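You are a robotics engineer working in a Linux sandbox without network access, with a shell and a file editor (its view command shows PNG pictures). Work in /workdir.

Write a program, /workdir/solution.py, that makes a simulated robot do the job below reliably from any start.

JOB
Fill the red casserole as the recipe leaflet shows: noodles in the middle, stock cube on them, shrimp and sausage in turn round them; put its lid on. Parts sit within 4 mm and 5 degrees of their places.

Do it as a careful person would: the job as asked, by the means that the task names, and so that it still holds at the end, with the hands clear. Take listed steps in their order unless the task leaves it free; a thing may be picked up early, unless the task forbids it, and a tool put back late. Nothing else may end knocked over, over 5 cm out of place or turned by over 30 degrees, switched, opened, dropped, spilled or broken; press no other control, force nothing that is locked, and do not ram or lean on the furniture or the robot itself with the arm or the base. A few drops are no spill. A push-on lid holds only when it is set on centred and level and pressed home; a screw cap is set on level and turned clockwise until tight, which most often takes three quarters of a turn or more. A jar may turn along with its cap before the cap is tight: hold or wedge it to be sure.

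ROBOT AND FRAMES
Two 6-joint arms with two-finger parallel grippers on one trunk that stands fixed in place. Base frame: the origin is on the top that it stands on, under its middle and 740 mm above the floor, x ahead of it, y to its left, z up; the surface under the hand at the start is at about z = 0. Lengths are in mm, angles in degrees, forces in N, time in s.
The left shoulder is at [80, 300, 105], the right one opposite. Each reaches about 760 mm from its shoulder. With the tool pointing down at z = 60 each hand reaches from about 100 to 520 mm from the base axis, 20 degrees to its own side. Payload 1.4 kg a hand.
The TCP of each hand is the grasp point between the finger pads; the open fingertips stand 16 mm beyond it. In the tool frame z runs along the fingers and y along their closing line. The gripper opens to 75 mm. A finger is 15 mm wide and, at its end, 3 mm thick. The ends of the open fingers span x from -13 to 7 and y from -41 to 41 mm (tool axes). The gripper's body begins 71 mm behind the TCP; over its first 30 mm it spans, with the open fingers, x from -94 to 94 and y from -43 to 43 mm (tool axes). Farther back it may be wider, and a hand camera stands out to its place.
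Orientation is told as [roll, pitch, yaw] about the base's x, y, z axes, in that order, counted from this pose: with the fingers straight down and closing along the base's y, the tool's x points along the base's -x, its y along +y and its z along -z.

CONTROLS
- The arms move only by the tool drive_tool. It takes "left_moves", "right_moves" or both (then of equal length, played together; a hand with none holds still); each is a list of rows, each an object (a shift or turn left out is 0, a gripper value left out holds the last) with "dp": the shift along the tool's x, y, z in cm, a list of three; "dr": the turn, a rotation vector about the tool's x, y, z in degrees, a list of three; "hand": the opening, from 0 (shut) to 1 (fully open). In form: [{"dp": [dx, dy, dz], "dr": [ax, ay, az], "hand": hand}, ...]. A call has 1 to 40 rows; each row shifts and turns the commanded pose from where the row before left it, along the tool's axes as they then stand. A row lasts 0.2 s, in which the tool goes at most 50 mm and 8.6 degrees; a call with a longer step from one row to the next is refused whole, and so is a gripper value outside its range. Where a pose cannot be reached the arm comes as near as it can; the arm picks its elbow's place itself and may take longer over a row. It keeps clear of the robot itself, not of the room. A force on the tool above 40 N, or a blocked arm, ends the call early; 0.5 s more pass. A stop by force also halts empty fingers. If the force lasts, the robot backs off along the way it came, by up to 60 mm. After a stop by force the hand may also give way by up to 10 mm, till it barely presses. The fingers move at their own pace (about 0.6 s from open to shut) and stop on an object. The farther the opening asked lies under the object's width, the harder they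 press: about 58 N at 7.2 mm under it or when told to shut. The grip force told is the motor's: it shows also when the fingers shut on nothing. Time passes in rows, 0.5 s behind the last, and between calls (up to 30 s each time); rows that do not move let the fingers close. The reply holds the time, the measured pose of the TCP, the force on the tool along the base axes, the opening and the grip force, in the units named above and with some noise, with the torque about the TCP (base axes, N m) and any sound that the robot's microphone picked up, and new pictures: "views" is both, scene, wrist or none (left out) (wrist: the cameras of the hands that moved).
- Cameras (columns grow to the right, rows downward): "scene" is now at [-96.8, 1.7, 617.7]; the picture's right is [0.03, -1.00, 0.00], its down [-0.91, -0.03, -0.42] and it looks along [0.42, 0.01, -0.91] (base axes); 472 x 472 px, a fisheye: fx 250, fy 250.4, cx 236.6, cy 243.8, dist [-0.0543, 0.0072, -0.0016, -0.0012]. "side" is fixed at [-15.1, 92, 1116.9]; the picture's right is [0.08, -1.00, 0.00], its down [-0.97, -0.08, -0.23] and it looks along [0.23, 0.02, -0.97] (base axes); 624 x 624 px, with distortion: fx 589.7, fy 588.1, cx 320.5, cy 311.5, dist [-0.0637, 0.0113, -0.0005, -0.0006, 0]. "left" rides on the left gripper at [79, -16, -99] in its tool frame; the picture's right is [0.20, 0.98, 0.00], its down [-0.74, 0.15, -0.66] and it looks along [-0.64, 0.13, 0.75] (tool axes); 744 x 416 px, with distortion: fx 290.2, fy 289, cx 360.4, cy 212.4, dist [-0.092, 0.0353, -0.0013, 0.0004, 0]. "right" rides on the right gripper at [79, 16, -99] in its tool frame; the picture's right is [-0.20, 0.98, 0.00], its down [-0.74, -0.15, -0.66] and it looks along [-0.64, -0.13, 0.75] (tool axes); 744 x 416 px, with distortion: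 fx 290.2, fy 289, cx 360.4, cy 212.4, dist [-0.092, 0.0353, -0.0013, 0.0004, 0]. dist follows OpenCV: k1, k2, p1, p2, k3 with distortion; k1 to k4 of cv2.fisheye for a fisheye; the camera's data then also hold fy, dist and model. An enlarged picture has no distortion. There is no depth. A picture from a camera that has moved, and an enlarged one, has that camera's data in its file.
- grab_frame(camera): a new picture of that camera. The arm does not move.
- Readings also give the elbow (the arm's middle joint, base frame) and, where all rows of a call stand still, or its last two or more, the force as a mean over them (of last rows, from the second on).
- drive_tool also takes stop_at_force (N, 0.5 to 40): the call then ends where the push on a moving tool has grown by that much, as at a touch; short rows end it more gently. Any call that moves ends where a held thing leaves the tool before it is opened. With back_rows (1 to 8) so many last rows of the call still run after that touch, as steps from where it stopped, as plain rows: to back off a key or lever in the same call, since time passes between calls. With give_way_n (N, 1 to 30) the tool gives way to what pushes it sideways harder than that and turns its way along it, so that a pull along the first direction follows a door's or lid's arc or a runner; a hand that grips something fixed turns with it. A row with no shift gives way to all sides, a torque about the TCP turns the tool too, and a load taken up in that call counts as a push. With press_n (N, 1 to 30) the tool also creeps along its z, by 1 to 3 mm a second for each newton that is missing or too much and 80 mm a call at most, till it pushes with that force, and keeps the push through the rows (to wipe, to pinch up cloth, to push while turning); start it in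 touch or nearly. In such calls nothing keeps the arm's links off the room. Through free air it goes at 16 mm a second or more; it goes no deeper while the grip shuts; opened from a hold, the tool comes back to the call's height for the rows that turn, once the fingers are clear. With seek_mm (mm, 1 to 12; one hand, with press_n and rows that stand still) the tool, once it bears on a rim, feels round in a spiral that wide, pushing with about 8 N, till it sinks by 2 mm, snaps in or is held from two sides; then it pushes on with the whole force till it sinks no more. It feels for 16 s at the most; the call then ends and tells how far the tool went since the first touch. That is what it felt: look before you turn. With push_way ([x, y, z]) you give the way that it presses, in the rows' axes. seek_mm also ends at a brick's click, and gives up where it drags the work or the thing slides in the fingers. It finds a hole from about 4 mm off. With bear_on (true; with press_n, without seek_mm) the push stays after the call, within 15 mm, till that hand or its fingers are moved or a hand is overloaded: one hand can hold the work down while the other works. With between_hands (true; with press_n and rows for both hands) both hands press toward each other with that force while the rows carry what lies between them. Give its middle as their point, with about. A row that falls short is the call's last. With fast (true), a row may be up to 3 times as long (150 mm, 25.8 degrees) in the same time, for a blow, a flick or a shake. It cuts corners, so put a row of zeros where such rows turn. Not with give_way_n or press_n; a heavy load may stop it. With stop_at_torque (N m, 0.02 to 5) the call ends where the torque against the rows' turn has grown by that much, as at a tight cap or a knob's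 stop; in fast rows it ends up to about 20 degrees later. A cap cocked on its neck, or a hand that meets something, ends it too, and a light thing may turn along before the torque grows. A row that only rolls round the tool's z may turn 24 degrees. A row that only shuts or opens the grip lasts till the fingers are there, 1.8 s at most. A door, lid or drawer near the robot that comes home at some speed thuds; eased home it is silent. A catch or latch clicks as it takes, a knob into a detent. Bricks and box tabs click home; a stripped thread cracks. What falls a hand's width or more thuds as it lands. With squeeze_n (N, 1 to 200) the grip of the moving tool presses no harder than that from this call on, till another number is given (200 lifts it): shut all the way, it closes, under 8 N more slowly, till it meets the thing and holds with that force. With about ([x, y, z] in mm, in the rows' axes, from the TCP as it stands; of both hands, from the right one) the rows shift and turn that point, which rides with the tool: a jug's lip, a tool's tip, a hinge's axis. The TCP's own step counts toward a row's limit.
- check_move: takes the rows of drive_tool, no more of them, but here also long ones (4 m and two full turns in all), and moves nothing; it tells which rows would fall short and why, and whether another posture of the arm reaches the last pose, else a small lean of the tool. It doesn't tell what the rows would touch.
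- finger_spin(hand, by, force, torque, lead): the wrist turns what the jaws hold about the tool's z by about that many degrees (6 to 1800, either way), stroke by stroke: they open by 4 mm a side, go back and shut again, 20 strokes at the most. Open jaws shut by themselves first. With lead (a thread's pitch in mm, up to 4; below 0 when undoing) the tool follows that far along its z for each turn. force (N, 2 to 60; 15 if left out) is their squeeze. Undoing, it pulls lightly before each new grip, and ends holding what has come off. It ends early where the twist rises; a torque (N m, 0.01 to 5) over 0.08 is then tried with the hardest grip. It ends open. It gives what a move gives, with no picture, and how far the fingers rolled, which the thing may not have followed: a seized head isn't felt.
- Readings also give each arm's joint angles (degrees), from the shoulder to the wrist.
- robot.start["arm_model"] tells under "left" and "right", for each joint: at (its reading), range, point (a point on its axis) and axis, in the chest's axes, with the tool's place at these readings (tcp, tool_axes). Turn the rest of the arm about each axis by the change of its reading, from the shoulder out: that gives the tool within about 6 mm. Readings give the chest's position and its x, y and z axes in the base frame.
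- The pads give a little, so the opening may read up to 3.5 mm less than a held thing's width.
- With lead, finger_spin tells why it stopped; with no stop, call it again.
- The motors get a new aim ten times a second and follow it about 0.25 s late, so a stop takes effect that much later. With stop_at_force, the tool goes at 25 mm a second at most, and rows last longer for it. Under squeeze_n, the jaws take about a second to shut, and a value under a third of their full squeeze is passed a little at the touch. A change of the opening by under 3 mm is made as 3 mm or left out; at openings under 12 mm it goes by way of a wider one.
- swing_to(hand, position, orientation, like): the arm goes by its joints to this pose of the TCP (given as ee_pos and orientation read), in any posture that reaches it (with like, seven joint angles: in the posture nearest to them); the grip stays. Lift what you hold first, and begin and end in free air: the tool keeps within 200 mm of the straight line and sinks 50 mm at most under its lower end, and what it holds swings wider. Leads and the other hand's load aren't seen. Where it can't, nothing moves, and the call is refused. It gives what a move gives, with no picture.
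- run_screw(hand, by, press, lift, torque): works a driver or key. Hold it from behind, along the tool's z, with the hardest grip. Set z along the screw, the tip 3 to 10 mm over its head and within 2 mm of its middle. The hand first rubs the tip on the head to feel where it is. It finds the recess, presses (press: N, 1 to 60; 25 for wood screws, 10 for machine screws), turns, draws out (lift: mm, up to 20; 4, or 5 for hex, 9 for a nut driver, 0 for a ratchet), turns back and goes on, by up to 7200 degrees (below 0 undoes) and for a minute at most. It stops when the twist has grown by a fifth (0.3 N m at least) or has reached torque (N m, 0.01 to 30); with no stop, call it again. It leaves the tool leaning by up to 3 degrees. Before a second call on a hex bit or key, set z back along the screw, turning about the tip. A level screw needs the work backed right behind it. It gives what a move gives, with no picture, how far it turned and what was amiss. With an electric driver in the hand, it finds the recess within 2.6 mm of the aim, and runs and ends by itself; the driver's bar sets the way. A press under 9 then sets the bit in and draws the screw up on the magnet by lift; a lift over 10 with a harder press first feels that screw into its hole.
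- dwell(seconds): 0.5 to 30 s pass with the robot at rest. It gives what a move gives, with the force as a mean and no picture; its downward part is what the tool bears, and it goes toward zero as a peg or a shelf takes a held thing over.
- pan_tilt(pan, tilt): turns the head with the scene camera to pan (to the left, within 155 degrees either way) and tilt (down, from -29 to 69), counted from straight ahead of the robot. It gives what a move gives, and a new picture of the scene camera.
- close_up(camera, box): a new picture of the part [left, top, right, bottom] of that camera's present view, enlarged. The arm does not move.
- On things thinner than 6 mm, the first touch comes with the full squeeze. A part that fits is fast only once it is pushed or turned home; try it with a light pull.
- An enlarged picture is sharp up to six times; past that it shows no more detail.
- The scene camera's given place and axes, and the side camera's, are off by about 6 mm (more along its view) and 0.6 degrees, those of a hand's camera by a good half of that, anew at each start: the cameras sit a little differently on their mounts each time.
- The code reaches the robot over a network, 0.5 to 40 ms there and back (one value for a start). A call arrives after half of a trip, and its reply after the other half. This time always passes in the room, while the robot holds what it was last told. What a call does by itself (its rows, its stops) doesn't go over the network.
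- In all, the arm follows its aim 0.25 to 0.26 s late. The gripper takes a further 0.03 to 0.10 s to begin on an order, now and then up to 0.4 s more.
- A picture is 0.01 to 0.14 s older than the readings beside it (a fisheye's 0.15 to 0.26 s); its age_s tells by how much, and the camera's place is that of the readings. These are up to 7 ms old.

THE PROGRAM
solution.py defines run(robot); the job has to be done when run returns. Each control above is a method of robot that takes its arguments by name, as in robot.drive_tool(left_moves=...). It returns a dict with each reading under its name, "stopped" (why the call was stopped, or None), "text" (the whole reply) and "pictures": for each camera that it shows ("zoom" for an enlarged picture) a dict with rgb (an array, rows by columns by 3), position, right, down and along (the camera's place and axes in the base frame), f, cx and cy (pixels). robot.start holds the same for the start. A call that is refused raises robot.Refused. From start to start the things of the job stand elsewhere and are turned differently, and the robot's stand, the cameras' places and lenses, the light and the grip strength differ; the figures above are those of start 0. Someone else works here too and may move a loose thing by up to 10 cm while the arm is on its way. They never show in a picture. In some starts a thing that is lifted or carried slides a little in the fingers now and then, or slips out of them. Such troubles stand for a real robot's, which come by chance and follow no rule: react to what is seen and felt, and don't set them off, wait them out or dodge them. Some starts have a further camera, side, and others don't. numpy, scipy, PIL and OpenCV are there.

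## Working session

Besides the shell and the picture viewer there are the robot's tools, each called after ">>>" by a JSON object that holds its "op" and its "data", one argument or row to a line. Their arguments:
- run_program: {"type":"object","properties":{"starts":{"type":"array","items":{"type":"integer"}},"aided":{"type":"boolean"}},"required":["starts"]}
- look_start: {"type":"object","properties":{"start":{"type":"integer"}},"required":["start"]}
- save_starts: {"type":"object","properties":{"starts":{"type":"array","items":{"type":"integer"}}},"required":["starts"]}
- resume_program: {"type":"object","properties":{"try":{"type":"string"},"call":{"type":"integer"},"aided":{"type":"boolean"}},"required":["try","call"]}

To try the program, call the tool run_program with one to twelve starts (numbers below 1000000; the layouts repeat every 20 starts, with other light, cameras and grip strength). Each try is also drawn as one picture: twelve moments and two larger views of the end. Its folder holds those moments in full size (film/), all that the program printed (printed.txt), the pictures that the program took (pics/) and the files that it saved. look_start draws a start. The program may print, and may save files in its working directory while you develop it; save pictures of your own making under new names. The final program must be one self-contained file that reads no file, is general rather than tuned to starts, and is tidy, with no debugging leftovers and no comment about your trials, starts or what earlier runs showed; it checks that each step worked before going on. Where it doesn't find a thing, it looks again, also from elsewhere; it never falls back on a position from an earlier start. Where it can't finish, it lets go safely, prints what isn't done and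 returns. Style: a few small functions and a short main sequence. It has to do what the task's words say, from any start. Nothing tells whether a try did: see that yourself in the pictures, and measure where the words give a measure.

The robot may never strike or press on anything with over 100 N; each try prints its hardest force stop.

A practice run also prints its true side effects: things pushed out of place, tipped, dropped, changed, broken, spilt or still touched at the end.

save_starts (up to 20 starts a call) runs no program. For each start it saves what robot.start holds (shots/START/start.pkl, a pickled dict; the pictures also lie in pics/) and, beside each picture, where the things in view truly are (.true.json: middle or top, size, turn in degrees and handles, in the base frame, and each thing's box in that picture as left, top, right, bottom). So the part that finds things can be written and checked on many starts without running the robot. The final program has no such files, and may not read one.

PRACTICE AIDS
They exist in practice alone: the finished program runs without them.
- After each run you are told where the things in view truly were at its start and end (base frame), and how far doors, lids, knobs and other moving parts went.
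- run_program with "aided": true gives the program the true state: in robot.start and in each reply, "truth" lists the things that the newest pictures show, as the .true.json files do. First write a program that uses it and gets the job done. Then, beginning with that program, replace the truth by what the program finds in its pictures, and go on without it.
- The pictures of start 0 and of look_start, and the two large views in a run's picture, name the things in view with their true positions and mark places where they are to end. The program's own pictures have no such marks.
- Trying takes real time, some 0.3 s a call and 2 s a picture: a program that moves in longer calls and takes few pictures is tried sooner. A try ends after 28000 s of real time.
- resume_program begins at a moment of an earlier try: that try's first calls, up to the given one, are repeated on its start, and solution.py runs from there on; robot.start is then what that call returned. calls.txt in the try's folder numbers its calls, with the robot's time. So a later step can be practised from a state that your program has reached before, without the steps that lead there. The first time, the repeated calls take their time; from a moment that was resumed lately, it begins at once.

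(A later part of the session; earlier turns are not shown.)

View /workdir/v/a.png

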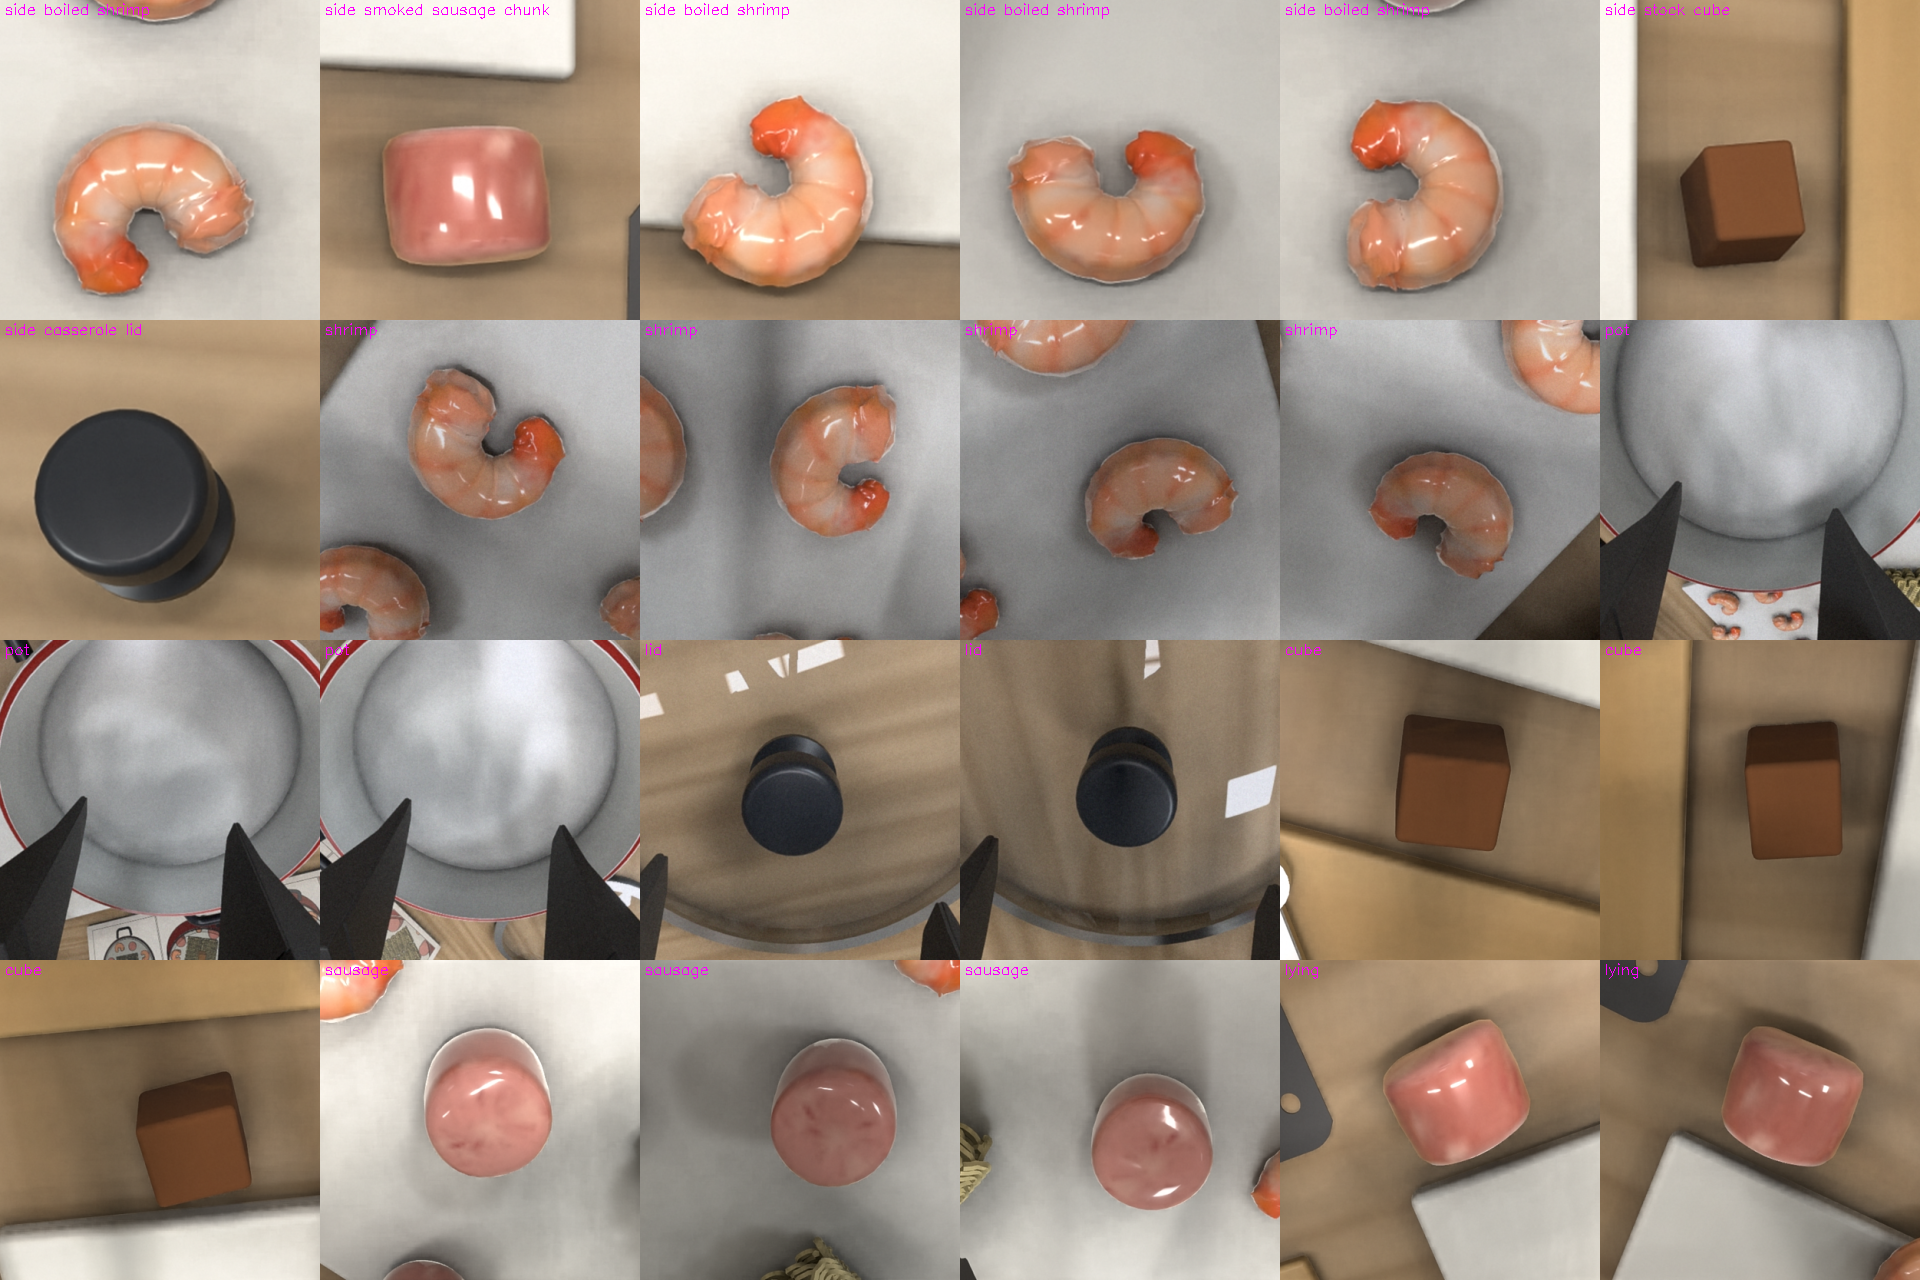

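```bash
cd /workdir; ls; echo ------; cat lib1.py; echo ------; cat lib2.py; echo ------; cat cam.py
```

```text
cam.py
exrings.py
fitm.py
kin.py
leaf.py
lib0.py
lib1.py
lib2.py
mont.py
pics
ring.py
rings10.pkl
rings_006_start10.pkl
runs
shots
solution.py
start0
surv.py
tr.py
v
------
import numpy as np, pickle, cv2
from scipy.spatial.transform import Rotation as Rot
R0=np.diag([-1.,1,-1])
SIDE={'left':1,'right':-1}
def rot(ax,deg):
    T=np.eye(4);c,s=np.cos(np.radians(deg)),np.sin(np.radians(deg));i,j=('xyz'.index(ax)+1)%3,('xyz'.index(ax)+2)%3
    T[i,i]=T[j,j]=c;T[j,i]=s;T[i,j]=-s;return T
def sh(x=0,y=0,z=0):
    T=np.eye(4);T[:3,3]=x,y,z;return T
inv=np.linalg.inv
def frames(h,q):
    T=sh(60,300*SIDE[h],105);out=[]
    for ax,a,L in zip('zyyyxz',q+np.array([0,0,-13.76,13.76,0,0]),([20,0,0],[0,0,264],[0,0,252.2],[0,0,74],[0,0,0],[44,0,166.3])):
        T=T@rot(ax,a);out.append(T);T=T@sh(*L)
    return out+[T]
def fk(h,q): return frames(h,q)[-1]
LO=np.array([-140,-85,5,-86,-85,-115]);HI=np.array([140,115,172,87,85,115])
def ik(h,T):
    W=(T@sh(-44,0,-166.3))[:3,3]-[60,300*SIDE[h],105]
    az=np.degrees(np.arctan2(W[1],W[0]))
    pitch,lean,roll=Rot.from_matrix(R0@(rot('z',-az)@T)[:3,:3]).as_euler('YXZ',degrees=True)
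    pitch+=180
    r=np.hypot(W[0],W[1])-20-74*np.sin(np.radians(pitch));z=W[2]-74*np.cos(np.radians(pitch))
    c=(r*r+z*z-264**2-252.2**2)/(2*264*252.2)
    if abs(c)>1: return None
    e=np.arccos(c);a2=np.degrees(np.arctan2(r,z)-np.arctan2(252.2*np.sin(e),264+252.2*np.cos(e)))
    a3=np.degrees(e)+13.76
    return np.array([az,a2,a3,pitch-a2-a3,lean,roll])
def ok(q): return q is not None and np.all(q>LO) and np.all(q<HI)
def readT(r,h):
    T=sh(*r[h+'_ee_pos']);T[:3,:3]=Rot.from_euler('xyz',r[h+'_orientation'],degrees=True).as_matrix()@R0;return T
def readq(r,h):
    a=r[h+'_joint angles'];s=SIDE[h]
    return np.array([-s*a[0],a[1],a[3],a[4],s*(90-a[5]),-s*a[6]])
def down(x,y,z,yaw=0,tilt=0,lean=0): return sh(x,y,z)@rot('z',yaw)@rot('y',180-tilt)@rot('x',lean)
def row(A,B):
    D=inv(A)@B
    return dict(dp=(D[:3,3]/10).tolist(),dr=Rot.from_matrix(D[:3,:3]).as_rotvec(degrees=True).tolist())
def jpath(h,q0,q1,step=30,turn=7):
    for n in range(1,200):
        Ts=[fk(h,q0+(q1-q0)*i/n) for i in range(n+1)]
        rs=[row(a,b) for a,b in zip(Ts,Ts[1:])]
        if all(np.linalg.norm(r['dp'])*10<step and np.linalg.norm(r['dr'])<turn for r in rs): return rs
------
class Drv:
    def __init__(s,robot):
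        s.robot=robot;s.cmd={h:ik(h,readT(robot.start,h)) for h in SIDE};s.log=[]
    def go(s,h,q,hand=None,**k):
        assert ok(q),q
        rs=jpath(h,s.cmd[h],q)
        if hand is not None: rs[0]['hand']=hand
        while len(rs)>40:
            s.robot.drive_tool(**{h+'_moves':rs[:40]});rs=rs[40:]
        r=s.robot.drive_tool(**{h+'_moves':rs})
        if r['stopped'] or 'short' in r['text']: print(r['text'][:300],r['stopped'])
        s.cmd[h]=q
        if k: r=s.robot.drive_tool(**{h+'_moves':[{}]*2},**k)
        s.log.append(dict(h=h,cmd=q,r=r))
        return r
    def zoom(s,cam,c,P,rad,tag=''):
        d=np.linalg.norm(np.array(P)-c['position']);u=proj(c,P)[0];w=rad/d*c['f']
        H,W=c['rgb'].shape[:2]
        box=[int(max(0,u[0]-w)),int(max(0,u[1]-w)),int(min(W,u[0]+w)),int(min(H,u[1]+w))]
        r=s.robot.close_up(camera=cam,box=box);s.log.append(dict(h='zoom',cam=cam,tag=tag,r=r,prev=[e for e in s.log if e['h'] in SIDE][-1]));return r
park=lambda h:np.array([SIDE[h]*30,-25,80,80,0,0.])
------
import numpy as np, cv2
def KD(c): return np.array([[c['f'],0,c['cx']],[0,c.get('fy',c['f']),c['cy']],[0,0,1]]),np.array(c.get('dist',[0]*5),float)
def camT(c):
    T=np.eye(4);R=np.array([c['right'],c['down'],c['along']]).T;u,_,vt=np.linalg.svd(R);T[:3,:3]=u@vt;T[:3,3]=c['position'];return T
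def nrm(c,uv):
    uv=np.array(uv,float).reshape(-1,1,2);K,D=KD(c)
    if c.get('model')=='fisheye': n=cv2.fisheye.undistortPoints(uv,K,D)
    else: n=cv2.undistortPointsIter(uv,K,D,None,None,(3,30,1e-6))
    n=n.reshape(-1,2);return np.c_[n,np.ones(len(n))]
def proj(c,P,T=None):
    T=camT(c) if T is None else T
    Q=(np.array(P,float).reshape(-1,3)-T[:3,3])@T[:3,:3];K,D=KD(c)
    if c.get('model')=='fisheye': return cv2.fisheye.projectPoints(Q.reshape(-1,1,3),np.zeros(3),np.zeros(3),K,D)[0].reshape(-1,2)
    return cv2.projectPoints(Q,np.zeros(3),np.zeros(3),K,D)[0].reshape(-1,2)
def onz(c,uv,z,T=None):
    T=camT(c) if T is None else T
    v=nrm(c,uv)@T[:3,:3].T;p=T[:3,3];return p+v*((z-p[2])/v[:,2:])
```

```bash
cd /workdir; cat ring.py; echo ------; cat exrings.py; echo ------; cat fitm.py; echo -----; cat surv.py; echo ----; cat tr.py; echo ----; cat mont.py; echo ----; cat solution.py | tail -80
```

```text
from lib1 import *
from cam import *
from scipy.optimize import least_squares
from scipy.ndimage import map_coordinates
def se3(v):
    T=sh(*v[:3]);T[:3,:3]=Rot.from_rotvec(v[3:],degrees=True).as_matrix();return T
def vec(T): return np.r_[T[:3,3],Rot.from_matrix(T[:3,:3]).as_rotvec(degrees=True)]
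def ridge(rgb):
    f=cv2.GaussianBlur(rgb.astype(np.float32),(0,0),.7)
    red=(f[...,0]-(f[...,1]+f[...,2])/2)/(f.sum(2)+30)
    return red
def ringpts(c,T,C,R=110,Z=68,span=14,n=240):
    """red line points found along radial directions"""
    red=ridge(c['rgb'])
    a=np.linspace(0,2*np.pi,n,endpoint=False);s=np.arange(-span-6,span+6.01,.25)
    P=np.stack([C[0]+np.outer(np.cos(a),R+s),C[1]+np.outer(np.sin(a),R+s),np.full((n,len(s)),Z)],-1)
    Q=(P-T[:3,3])@T[:3,:3]
    front=(Q[...,2]>20)&(np.hypot(Q[...,0],Q[...,1])<1.9*Q[...,2])
    uv=proj(c,P,T).reshape(n,len(s),2);uv[~front]=-99
    v=cv2.remap(red,np.float32(uv[...,0]),np.float32(uv[...,1]),cv2.INTER_LINEAR,borderValue=np.nan)
    w=13
    sc=v[:,w:-w]-np.maximum(v[:,:-2*w],v[:,2*w:])
    sc=np.nan_to_num(sc,nan=-1)
    out=[]
    for i in range(n):
        k=sc[i].argmax()
        if sc[i,k]<.05: continue
        seg=v[i,k:k+2*w+1];wt=np.clip(seg-max(seg[0],seg[-1]),0,None)
        kk=k+(wt*np.arange(len(seg))).sum()/wt.sum()
        out.append([np.interp(kk,np.arange(len(s)),uv[i,:,j]) for j in (0,1)])
    return np.array(out).reshape(-1,2)
def ringres(N,T,C,R=110,Z=68):
    v=N@T[:3,:3].T;p=T[:3,3];t=(Z-p[2])/v[:,2:];X=p+v*t
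    d=X[:,:2]-C[:2];r=np.hypot(*d.T);e=np.c_[d/r[:,None],0*r]
    tang=np.c_[-e[:,1],e[:,0],0*r];n=np.cross(tang,v);n/=np.linalg.norm(n,axis=1)[:,None]
    return (r-R)*np.abs((n*e).sum(1))/t[:,0]*290   # px
def fitring(c,C,T=None,R=110):
    T0=camT(c);T=T0 if T is None else T;x=np.round(vec(inv(T0)@T),3)
    for span,fs in ((28,6),(12,2),(4,.6),(3,.4)):
        uv=ringpts(c,T,C,R,span=span);N=nrm(c,uv)
        s=least_squares(lambda x:np.r_[ringres(N,T0@se3(x),C,R),x[:3]/30,x[3:]/10],x,loss='cauchy',f_scale=fs);x=s.x;T=T0@se3(x)
    res=ringres(N,T,C,R);k=np.abs(res)<1
    return T,uv[k],res[k].std()
------
from ring import *
from mont import mont
import sys
np.set_printoptions(precision=2,suppress=True,linewidth=150)
def extract(run,verbose=True):
  D=pickle.load(open(f'runs/{run}/log.pkl','rb'));L=D['log']
  C=[np.array(t['centre'][:2]) for t in D['start']['truth'] if t['name']=='red casserole'][0];ims=[];out=[]
  for e in L:
    h=e['h']
    if h in SIDE and h in e['r']['pictures']:
        c=e['r']['pictures'][h]
        T,uv,sd=fitring(c,C)
        Tr=readT(e['r'],h)
        out.append(dict(h=h,C=C,c={k:v for k,v in c.items() if k!='rgb'},uv=uv,T=T,Tr=Tr,cmd=e['cmd'],r={k:v for k,v in e['r'].items() if k!='pictures'}))
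        M=inv(Tr)@camT(c)
        if verbose and len(out)%4==0: print(h,len(uv),round(sd,2),vec(T@inv(camT(c)))[3:],(T@inv(M))[:3,3]-Tr[:3,3],ik(h,Tr))
        im=c['rgb'][...,::-1].copy()
        for u in uv: cv2.circle(im,tuple(np.int32(u+.5)),1,(0,255,0),-1)
        ims.append(im)
  pickle.dump(out,open(f'rings_{run}.pkl','wb'))
  return ims
if __name__=='__main__':
  ims=extract(sys.argv[1]);n=len(ims)//2
  mont(ims[0:3]+ims[n:n+3],3,w=600)
------
from ring import *
import sys
np.set_printoptions(precision=2,suppress=True,linewidth=170)
def grav(h,q):
    F=frames(h,q)
    pts=[(F[1]@[0,0,132,1],1.5),(F[2]@[0,0,126,1],1.0),(F[3]@[0,0,50,1],.45),(F[4]@[0,0,30,1],.4),(F[5]@[10,0,80,1],.7)]
    t=np.zeros(6)
    for j,ax in enumerate((2,1,1,1,0,2)):
        for k,(p,m) in enumerate(pts):
            if k+1>=j: t[j]+=np.cross(p[:3]-F[j][:3,3],[0,0,-9.81*m])@F[j][:3,ax]/1000
    return t
def load(run,h):
    O=[o for o in pickle.load(open(f'rings_{run}.pkl','rb')) if o['h']==h]
    for o in O:
        o['N']=nrm(o['c'],o['uv'][::4]);o['q']=ik(h,o['Tr']);o['g']=grav(h,o['q']);o['M']=inv(o['Tr'])@camT(o['c']);o['s']=o['cmd']-o['q']
    return O
GROUPS=dict(off=6,mount=6,grav=6,back=6,R=1,base=6,gain=6,ecc=12)
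def unpack(x,use):
    p={k:np.zeros(n) for k,n in GROUPS.items()};i=0
    for k in use: p[k]=x[i:i+GROUPS[k]];i+=GROUPS[k]
    return p
def model(p,o):
    q=o['q'];a=np.radians(q)
    q=q+p['off']+p['grav']*o['g']+p['back']*np.clip(o['s']/.5,-1,1)+p['gain']*(q-[0,0,90,80,0,0])/100+p['ecc'][:6]*np.sin(a)+p['ecc'][6:]*np.cos(a)
    B=sh(60,300*SIDE[o['h']],64)
    return B@se3(p['base'])@inv(B)@fk(o['h'],q)@o['M']@se3(p['mount'])
SIG=dict(off=3,mount=np.array([3,3,3,.5,.5,.5]),grav=1,back=1,R=3,base=np.array([3,3,3,.5,.5,.5]),gain=2,ecc=1)
def fit(O,use,show=True):
    def f(x):
        p=unpack(x,use)
        return np.concatenate([ringres(o['N'],model(p,o),o['C'],110+p['R'][0]) for o in O]+[p[k]/SIG[k] for k in use])
    n=sum(GROUPS[k] for k in use)
    s=least_squares(f,np.zeros(n));p=unpack(s.x,use)
    if show:
        print(use,'rms',round(s.fun[:-n].std(),3))
        for k in use: print('     ',k,p[k])
    return p
if __name__=='__main__':
  for h in SIDE:
    O=load(sys.argv[1],h);print('=====',h)
    for use in (['off','mount','R'],['off','mount','R','grav'],['off','mount','R','grav','back'],['off','mount','R','grav','back','base'],['off','mount','R','grav','back','gain']):
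        fit(O,use)
-----
import pickle,glob,numpy as np
def survey(s):
    D=pickle.load(open(glob.glob(f'runs/00[89]_start{s}/log.pkl')[0],'rb'))
    out={e.get('tag','full'):list(e['r']['pictures'].values())[0] for e in D['log'] if e['h'] in('zoom','scene')}
    return out,D['start']['truth']
----
import json,glob,sys
def truth(s):
    out={}
    for f in sorted(glob.glob(f'shots/{s}/pics/*.true.json')):
        for t in json.load(open(f))['things']:
            out[(t['name'],tuple(t['centre']))]=t
    return sorted(out.values(),key=lambda t:t['name'])
if __name__=='__main__':
  for s in range(20):
    print('---',s)
    for t in truth(s):
        print('  ',t['name'],t['centre'],t['size'],'yaw',t['yaw'],'tilt',t['tilt'],t['foot_top_z'])
----
import cv2, numpy as np, sys, glob
def mont(files,cols,out='v/a.png',w=None,label=True):
    ims=[]
    for f in files:
        im=cv2.imread(f) if isinstance(f,str) else f
        if w: im=cv2.resize(im,(w,int(im.shape[0]*w/im.shape[1])),interpolation=cv2.INTER_AREA if w<im.shape[1] else cv2.INTER_CUBIC)
        if label and isinstance(f,str): cv2.putText(im,f.split('/')[-1][:-4],(5,16),0,.55,(255,0,255),2)
        ims.append(im)
    H=max(i.shape[0] for i in ims);W=max(i.shape[1] for i in ims)
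    rows=(len(ims)+cols-1)//cols
    M=np.zeros((H*rows,W*cols,3),np.uint8)
    for k,i in enumerate(ims): M[k//cols*H:k//cols*H+i.shape[0],k%cols*W:k%cols*W+i.shape[1]]=i
    cv2.imwrite(out,M)
if __name__=='__main__':
    mont(sys.argv[3:],int(sys.argv[1]),w=int(sys.argv[2]) or None)
----
    return np.array([az,a2,a3,pitch-a2-a3,lean,roll])
def ok(q): return q is not None and np.all(q>LO) and np.all(q<HI)
def readT(r,h):
    T=sh(*r[h+'_ee_pos']);T[:3,:3]=Rot.from_euler('xyz',r[h+'_orientation'],degrees=True).as_matrix()@R0;return T
def readq(r,h):
    a=r[h+'_joint angles'];s=SIDE[h]
    return np.array([-s*a[0],a[1],a[3],a[4],s*(90-a[5]),-s*a[6]])
def down(x,y,z,yaw=0,tilt=0,lean=0): return sh(x,y,z)@rot('z',yaw)@rot('y',180-tilt)@rot('x',lean)
def row(A,B):
    D=inv(A)@B
    return dict(dp=(D[:3,3]/10).tolist(),dr=Rot.from_matrix(D[:3,:3]).as_rotvec(degrees=True).tolist())
def jpath(h,q0,q1,step=30,turn=7):
    for n in range(1,200):
        Ts=[fk(h,q0+(q1-q0)*i/n) for i in range(n+1)]
        rs=[row(a,b) for a,b in zip(Ts,Ts[1:])]
        if all(np.linalg.norm(r['dp'])*10<step and np.linalg.norm(r['dr'])<turn for r in rs): return rs
import numpy as np, cv2
def KD(c): return np.array([[c['f'],0,c['cx']],[0,c.get('fy',c['f']),c['cy']],[0,0,1]]),np.array(c.get('dist',[0]*5),float)
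def camT(c):
    T=np.eye(4);R=np.array([c['right'],c['down'],c['along']]).T;u,_,vt=np.linalg.svd(R);T[:3,:3]=u@vt;T[:3,3]=c['position'];return T
def nrm(c,uv):
    uv=np.array(uv,float).reshape(-1,1,2);K,D=KD(c)
    if c.get('model')=='fisheye': n=cv2.fisheye.undistortPoints(uv,K,D)
    else: n=cv2.undistortPointsIter(uv,K,D,None,None,(3,30,1e-6))
    n=n.reshape(-1,2);return np.c_[n,np.ones(len(n))]
def proj(c,P,T=None):
    T=camT(c) if T is None else T
    Q=(np.array(P,float).reshape(-1,3)-T[:3,3])@T[:3,:3];K,D=KD(c)
    if c.get('model')=='fisheye': return cv2.fisheye.projectPoints(Q.reshape(-1,1,3),np.zeros(3),np.zeros(3),K,D)[0].reshape(-1,2)
    return cv2.projectPoints(Q,np.zeros(3),np.zeros(3),K,D)[0].reshape(-1,2)
def onz(c,uv,z,T=None):
    T=camT(c) if T is None else T
    v=nrm(c,uv)@T[:3,:3].T;p=T[:3,3];return p+v*((z-p[2])/v[:,2:])
class Drv:
    def __init__(s,robot):
        s.robot=robot;s.cmd={h:ik(h,readT(robot.start,h)) for h in SIDE};s.log=[]
    def go(s,h,q,hand=None,**k):
        assert ok(q),q
        rs=jpath(h,s.cmd[h],q)
        if hand is not None: rs[0]['hand']=hand
        while len(rs)>40:
            s.robot.drive_tool(**{h+'_moves':rs[:40]});rs=rs[40:]
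        r=s.robot.drive_tool(**{h+'_moves':rs})
        if r['stopped'] or 'short' in r['text']: print(r['text'][:300],r['stopped'])
        s.cmd[h]=q
        if k: r=s.robot.drive_tool(**{h+'_moves':[{}]*2},**k)
        s.log.append(dict(h=h,cmd=q,r=r))
        return r
    def zoom(s,cam,c,P,rad,tag=''):
        d=np.linalg.norm(np.array(P)-c['position']);u=proj(c,P)[0];w=rad/d*c['f']
        H,W=c['rgb'].shape[:2]
        box=[int(max(0,u[0]-w)),int(max(0,u[1]-w)),int(min(W,u[0]+w)),int(min(H,u[1]+w))]
        r=s.robot.close_up(camera=cam,box=box);s.log.append(dict(h='zoom',cam=cam,tag=tag,r=r,prev=[e for e in s.log if e['h'] in SIDE][-1]));return r
park=lambda h:np.array([SIDE[h]*30,-25,80,80,0,0.])
def run(robot):
    d=Drv(robot);side=robot.start['pictures']['side']
    TR=robot.start['truth']
    for a in SIDE:
        d.go(a,park(a)*[0,1,1,1,1,1]);d.go(a,park(a))
    for t in TR:
        if t['name'] in('boiled shrimp','stock cube','casserole lid') or t['tilt']>45: d.zoom('side',side,t['centre'],70,'side '+t['name'])
    def view(h,P,roll,tilt,dist,tag,rad=45):
        az=np.degrees(np.arctan2(P[1]-300*SIDE[h],P[0]-60))
        T=down(0,0,0,az+roll,tilt)
        T[:3,3]=np.array(P)-T[:3,:3]@(np.array([79,0,-99])+dist*np.array([-.42,0,.91]))
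        q=ik(h,T)
        if not ok(q): print('no',tag,roll);return
        up=lambda q:ik(h,sh(z=max(0,120-fk(h,q)[2,3]))@fk(h,q))
        if not ok(up(q)): print('no up',tag,roll);return
        d.go(h,up(d.cmd[h]));d.go(h,up(q))
        r=d.go(h,q,views='wrist');d.zoom(h,r['pictures'][h],P,rad,tag)
    for roll in(-90,-30,30,90): view('left',[211,-24,16],roll,0,200,'shrimp')
    for roll in(-90,0,90): view('left',[271,150,10],roll,0,230,'pot',150)
    for roll in(-60,40): view('left',[247,407,45],roll,0,190,'lid',60)
    view('left',[363,-69,20],0,10,190,'noodle',70)
    d.go('left',ik('left',down(300,100,130)));d.go('left',park('left'))
    for roll in(-80,0,80): view('right',[365,-204,11],roll,0,200,'cube',35)
    for roll in(-80,0,80): view('right',[273,-97,23],roll,0,200,'sausage')
    for roll in(-90,-40): view('right',[89,-162,17],roll,-10,200,'lying')
    pickle.dump(dict(log=d.log,start=robot.start),open('log.pkl','wb'))
```

View /workdir/start0/pics/000_side.png

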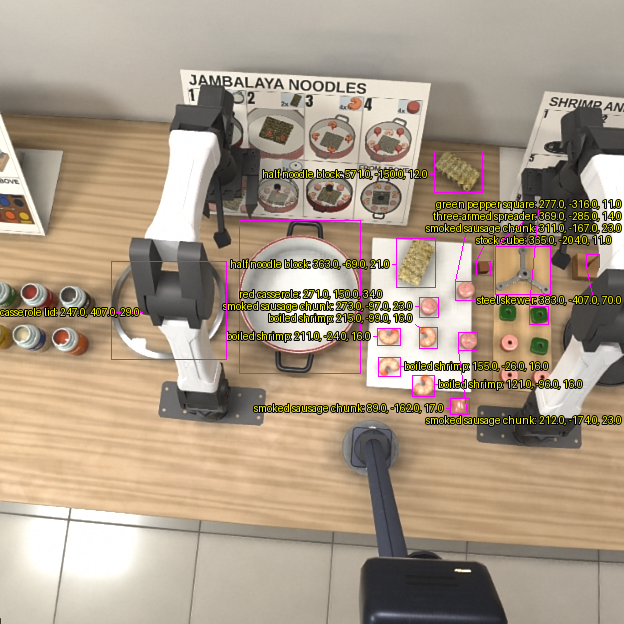

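View /workdir/v/above.png

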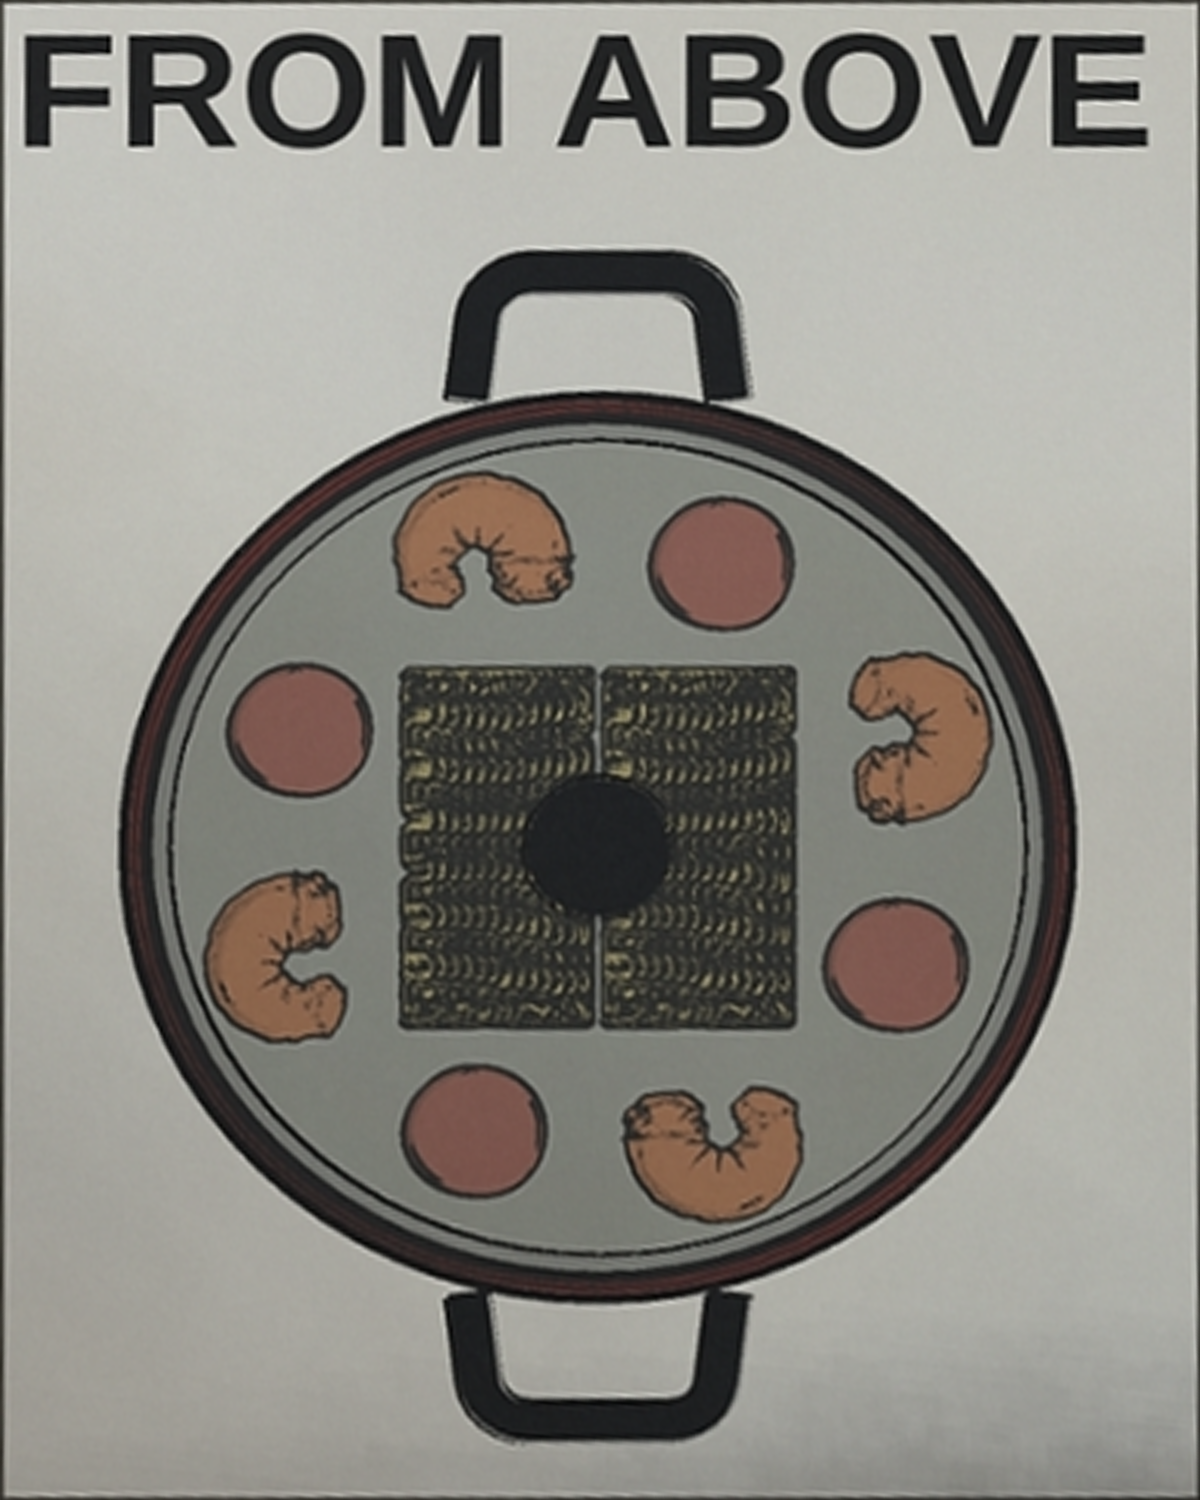

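```bash
cd /workdir; python3 tr.py | grep -v -E "skewer|spice|pepper|jar" | awk '{print}' | cut -c1-110 | head -70
```

```text
--- 0
   boiled shrimp [155.0, -26.0, 16.0] [41.0, 33.0, 15.0] yaw -69.0 tilt 0 [9.0, 24.0]
   boiled shrimp [121.0, -96.0, 16.0] [41.0, 33.0, 15.0] yaw 137.0 tilt 0 [9.0, 24.0]
   boiled shrimp [211.0, -24.0, 16.0] [41.0, 33.0, 15.0] yaw 91.0 tilt 0 [9.0, 24.0]
   boiled shrimp [215.0, -99.0, 16.0] [41.0, 33.0, 15.0] yaw 171.0 tilt 0 [9.0, 24.0]
   casserole lid [247.0, 407.0, 29.0] [226.0, 226.0, 58.0] yaw 87.0 tilt 0 [0.0, 58.0]
   half noodle block [571.0, -150.0, 12.0] [46.0, 90.0, 24.0] yaw 147.0 tilt 0 [0.0, 24.0]
   half noodle block [363.0, -69.0, 21.0] [46.0, 90.0, 24.0] yaw -111.0 tilt 0 [9.0, 33.0]
   red casserole [271.0, 150.0, 34.0] [225.0, 303.0, 68.0] yaw -90.0 tilt 0 [0.0, 68.0]
   smoked sausage chunk [89.0, -162.0, 17.0] [33.0, 33.0, 28.0] yaw -84.0 tilt 90 [-6.0, 39.0]
   smoked sausage chunk [212.0, -174.0, 23.0] [33.0, 33.0, 28.0] yaw -115.0 tilt 0 [9.0, 37.0]
   smoked sausage chunk [311.0, -167.0, 23.0] [33.0, 33.0, 28.0] yaw 121.0 tilt 0 [9.0, 37.0]
   smoked sausage chunk [273.0, -97.0, 23.0] [33.0, 33.0, 28.0] yaw -4.0 tilt 0 [9.0, 37.0]
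   stock cube [365.0, -204.0, 11.0] [21.0, 21.0, 19.0] yaw 9.0 tilt 90 [0.0, 21.0]
   three-armed spreader [369.0, -285.0, 14.0] [106.0, 95.0, 15.0] yaw -90.0 tilt 0 [6.0, 21.0]
--- 1
   boiled shrimp [123.0, -67.0, 16.0] [41.0, 33.0, 15.0] yaw -131.0 tilt 0 [9.0, 24.0]
   boiled shrimp [150.0, -149.0, 16.0] [41.0, 33.0, 15.0] yaw 8.0 tilt 0 [9.0, 24.0]
   boiled shrimp [214.0, -86.0, 16.0] [41.0, 33.0, 15.0] yaw 88.0 tilt 0 [9.0, 24.0]
   boiled shrimp [210.0, -147.0, 16.0] [41.0, 33.0, 15.0] yaw -95.0 tilt 0 [9.0, 24.0]
   casserole lid [307.0, 358.0, 29.0] [226.0, 226.0, 58.0] yaw -92.0 tilt 0 [0.0, 58.0]
   half noodle block [293.0, -116.0, 21.0] [46.0, 90.0, 24.0] yaw -5.0 tilt 0 [9.0, 33.0]
   half noodle block [375.0, -118.0, 21.0] [46.0, 90.0, 24.0] yaw 1.0 tilt 0 [9.0, 33.0]
   red casserole [262.0, 102.0, 34.0] [225.0, 303.0, 68.0] yaw -92.0 tilt 0 [0.0, 68.0]
   smoked sausage chunk [114.0, -202.0, 23.0] [33.0, 33.0, 28.0] yaw -20.0 tilt 0 [9.0, 37.0]
   smoked sausage chunk [210.0, -220.0, 23.0] [33.0, 33.0, 28.0] yaw -42.0 tilt 0 [9.0, 37.0]
   smoked sausage chunk [442.0, -235.0, 14.0] [33.0, 33.0, 28.0] yaw 156.0 tilt 0 [0.0, 28.0]
   smoked sausage chunk [308.0, -213.0, 23.0] [33.0, 33.0, 28.0] yaw -177.0 tilt 0 [9.0, 37.0]
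   stock cube [482.0, -177.0, 10.0] [21.0, 21.0, 19.0] yaw 177.0 tilt 0 [0.0, 19.0]
   three-armed spreader [369.0, -335.0, 14.0] [106.0, 95.0, 15.0] yaw -90.0 tilt 0 [6.0, 21.0]
--- 2
   boiled shrimp [260.0, -5.0, 16.0] [41.0, 33.0, 15.0] yaw -146.0 tilt 0 [9.0, 24.0]
   boiled shrimp [412.0, -147.0, 16.0] [41.0, 33.0, 15.0] yaw 133.0 tilt 0 [9.0, 24.0]
   boiled shrimp [324.0, -31.0, 16.0] [41.0, 33.0, 15.0] yaw 90.0 tilt 0 [9.0, 24.0]
   boiled shrimp [326.0, -106.0, 16.0] [41.0, 33.0, 15.0] yaw 170.0 tilt 0 [9.0, 24.0]
   casserole lid [382.0, 401.0, 29.0] [226.0, 226.0, 58.0] yaw -89.0 tilt 0 [0.0, 58.0]
   half noodle block [404.0, -58.0, 21.0] [46.0, 90.0, 24.0] yaw -3.0 tilt 0 [9.0, 33.0]
   half noodle block [486.0, -58.0, 21.0] [46.0, 90.0, 24.0] yaw 3.0 tilt 0 [9.0, 33.0]
   red casserole [371.0, 150.0, 34.0] [225.0, 303.0, 68.0] yaw -90.0 tilt 0 [0.0, 68.0]
   small wooden board [376.0, -285.0, 3.0] [115.0, 300.0, 6.0] yaw -90.0 tilt 0 [0.0, 6.0]
   smoked sausage chunk [240.0, -59.0, 23.0] [33.0, 33.0, 28.0] yaw -89.0 tilt 0 [9.0, 37.0]
   smoked sausage chunk [324.0, -165.0, 23.0] [33.0, 33.0, 28.0] yaw -40.0 tilt 0 [9.0, 37.0]
   smoked sausage chunk [664.0, -184.0, 14.0] [33.0, 33.0, 28.0] yaw -123.0 tilt 0 [0.0, 28.0]
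   smoked sausage chunk [614.0, -68.0, 14.0] [33.0, 33.0, 28.0] yaw 61.0 tilt 0 [0.0, 28.0]
   stock cube [481.0, -189.0, 19.0] [21.0, 21.0, 19.0] yaw 160.0 tilt 0 [9.0, 28.0]
--- 3
   boiled shrimp [120.0, -128.0, 14.0] [41.0, 33.0, 15.0] yaw -79.0 tilt 31 [-3.0, 31.0]
   boiled shrimp [129.0, -199.0, 16.0] [41.0, 33.0, 15.0] yaw -64.0 tilt 0 [9.0, 24.0]
   boiled shrimp [224.0, -131.0, 16.0] [41.0, 33.0, 15.0] yaw 90.0 tilt 0 [9.0, 24.0]
   boiled shrimp [542.0, -242.0, 7.0] [41.0, 33.0, 15.0] yaw 30.0 tilt 0 [0.0, 15.0]
   casserole lid [280.0, 294.0, 29.0] [226.0, 226.0, 58.0] yaw -86.0 tilt 0 [0.0, 58.0]
   half noodle block [304.0, -158.0, 21.0] [46.0, 90.0, 24.0] yaw -3.0 tilt 0 [9.0, 33.0]
   half noodle block [385.0, -145.0, 21.0] [46.0, 90.0, 24.0] yaw -172.0 tilt 0 [9.0, 33.0]
   red casserole [249.0, 39.0, 34.0] [225.0, 303.0, 68.0] yaw -90.0 tilt 0 [0.0, 68.0]
   small wooden board [276.0, -385.0, 3.0] [115.0, 300.0, 6.0] yaw -90.0 tilt 0 [0.0, 6.0]
   smoked sausage chunk [151.0, -282.0, 23.0] [33.0, 33.0, 28.0] yaw 28.0 tilt 0 [9.0, 37.0]
   smoked sausage chunk [224.0, -265.0, 23.0] [33.0, 33.0, 28.0] yaw -40.0 tilt 0 [9.0, 37.0]
   smoked sausage chunk [214.0, -203.0, 23.0] [33.0, 33.0, 28.0] yaw 36.0 tilt 0 [9.0, 37.0]
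   smoked sausage chunk [342.0, -269.0, 23.0] [33.0, 33.0, 28.0] yaw 1.0 tilt 0 [9.0, 37.0]
   stock cube [480.0, -270.0, 10.0] [21.0, 21.0, 19.0] yaw 9.0 tilt 0 [0.0, 19.0]
   three-armed spreader [369.0, -385.0, 14.0] [106.0, 95.0, 15.0] yaw -90.0 tilt 0 [6.0, 21.0]
--- 4
   boiled shrimp [214.0, -110.0, 12.0] [41.0, 33.0, 15.0] yaw 120.0 tilt 26 [-6.0, 29.0]
   boiled shrimp [213.0, -189.0, 12.0] [41.0, 33.0, 15.0] yaw -2.0 tilt 20 [-2.0, 27.0]
   boiled shrimp [324.0, -131.0, 16.0] [41.0, 33.0, 15.0] yaw 90.0 tilt 0 [9.0, 24.0]
   boiled shrimp [597.0, -211.0, 7.0] [41.0, 33.0, 15.0] yaw -117.0 tilt 0 [0.0, 15.0]
   casserole lid [407.0, 297.0, 29.0] [226.0, 226.0, 58.0] yaw -87.0 tilt 0 [0.0, 58.0]
   half noodle block [396.0, -173.0, 21.0] [46.0, 90.0, 24.0] yaw 7.0 tilt 0 [9.0, 33.0]
   half noodle block [486.0, -158.0, 21.0] [46.0, 90.0, 24.0] yaw 3.0 tilt 0 [9.0, 33.0]
   red casserole [371.0, 50.0, 34.0] [225.0, 303.0, 68.0] yaw -90.0 tilt 0 [0.0, 68.0]
```

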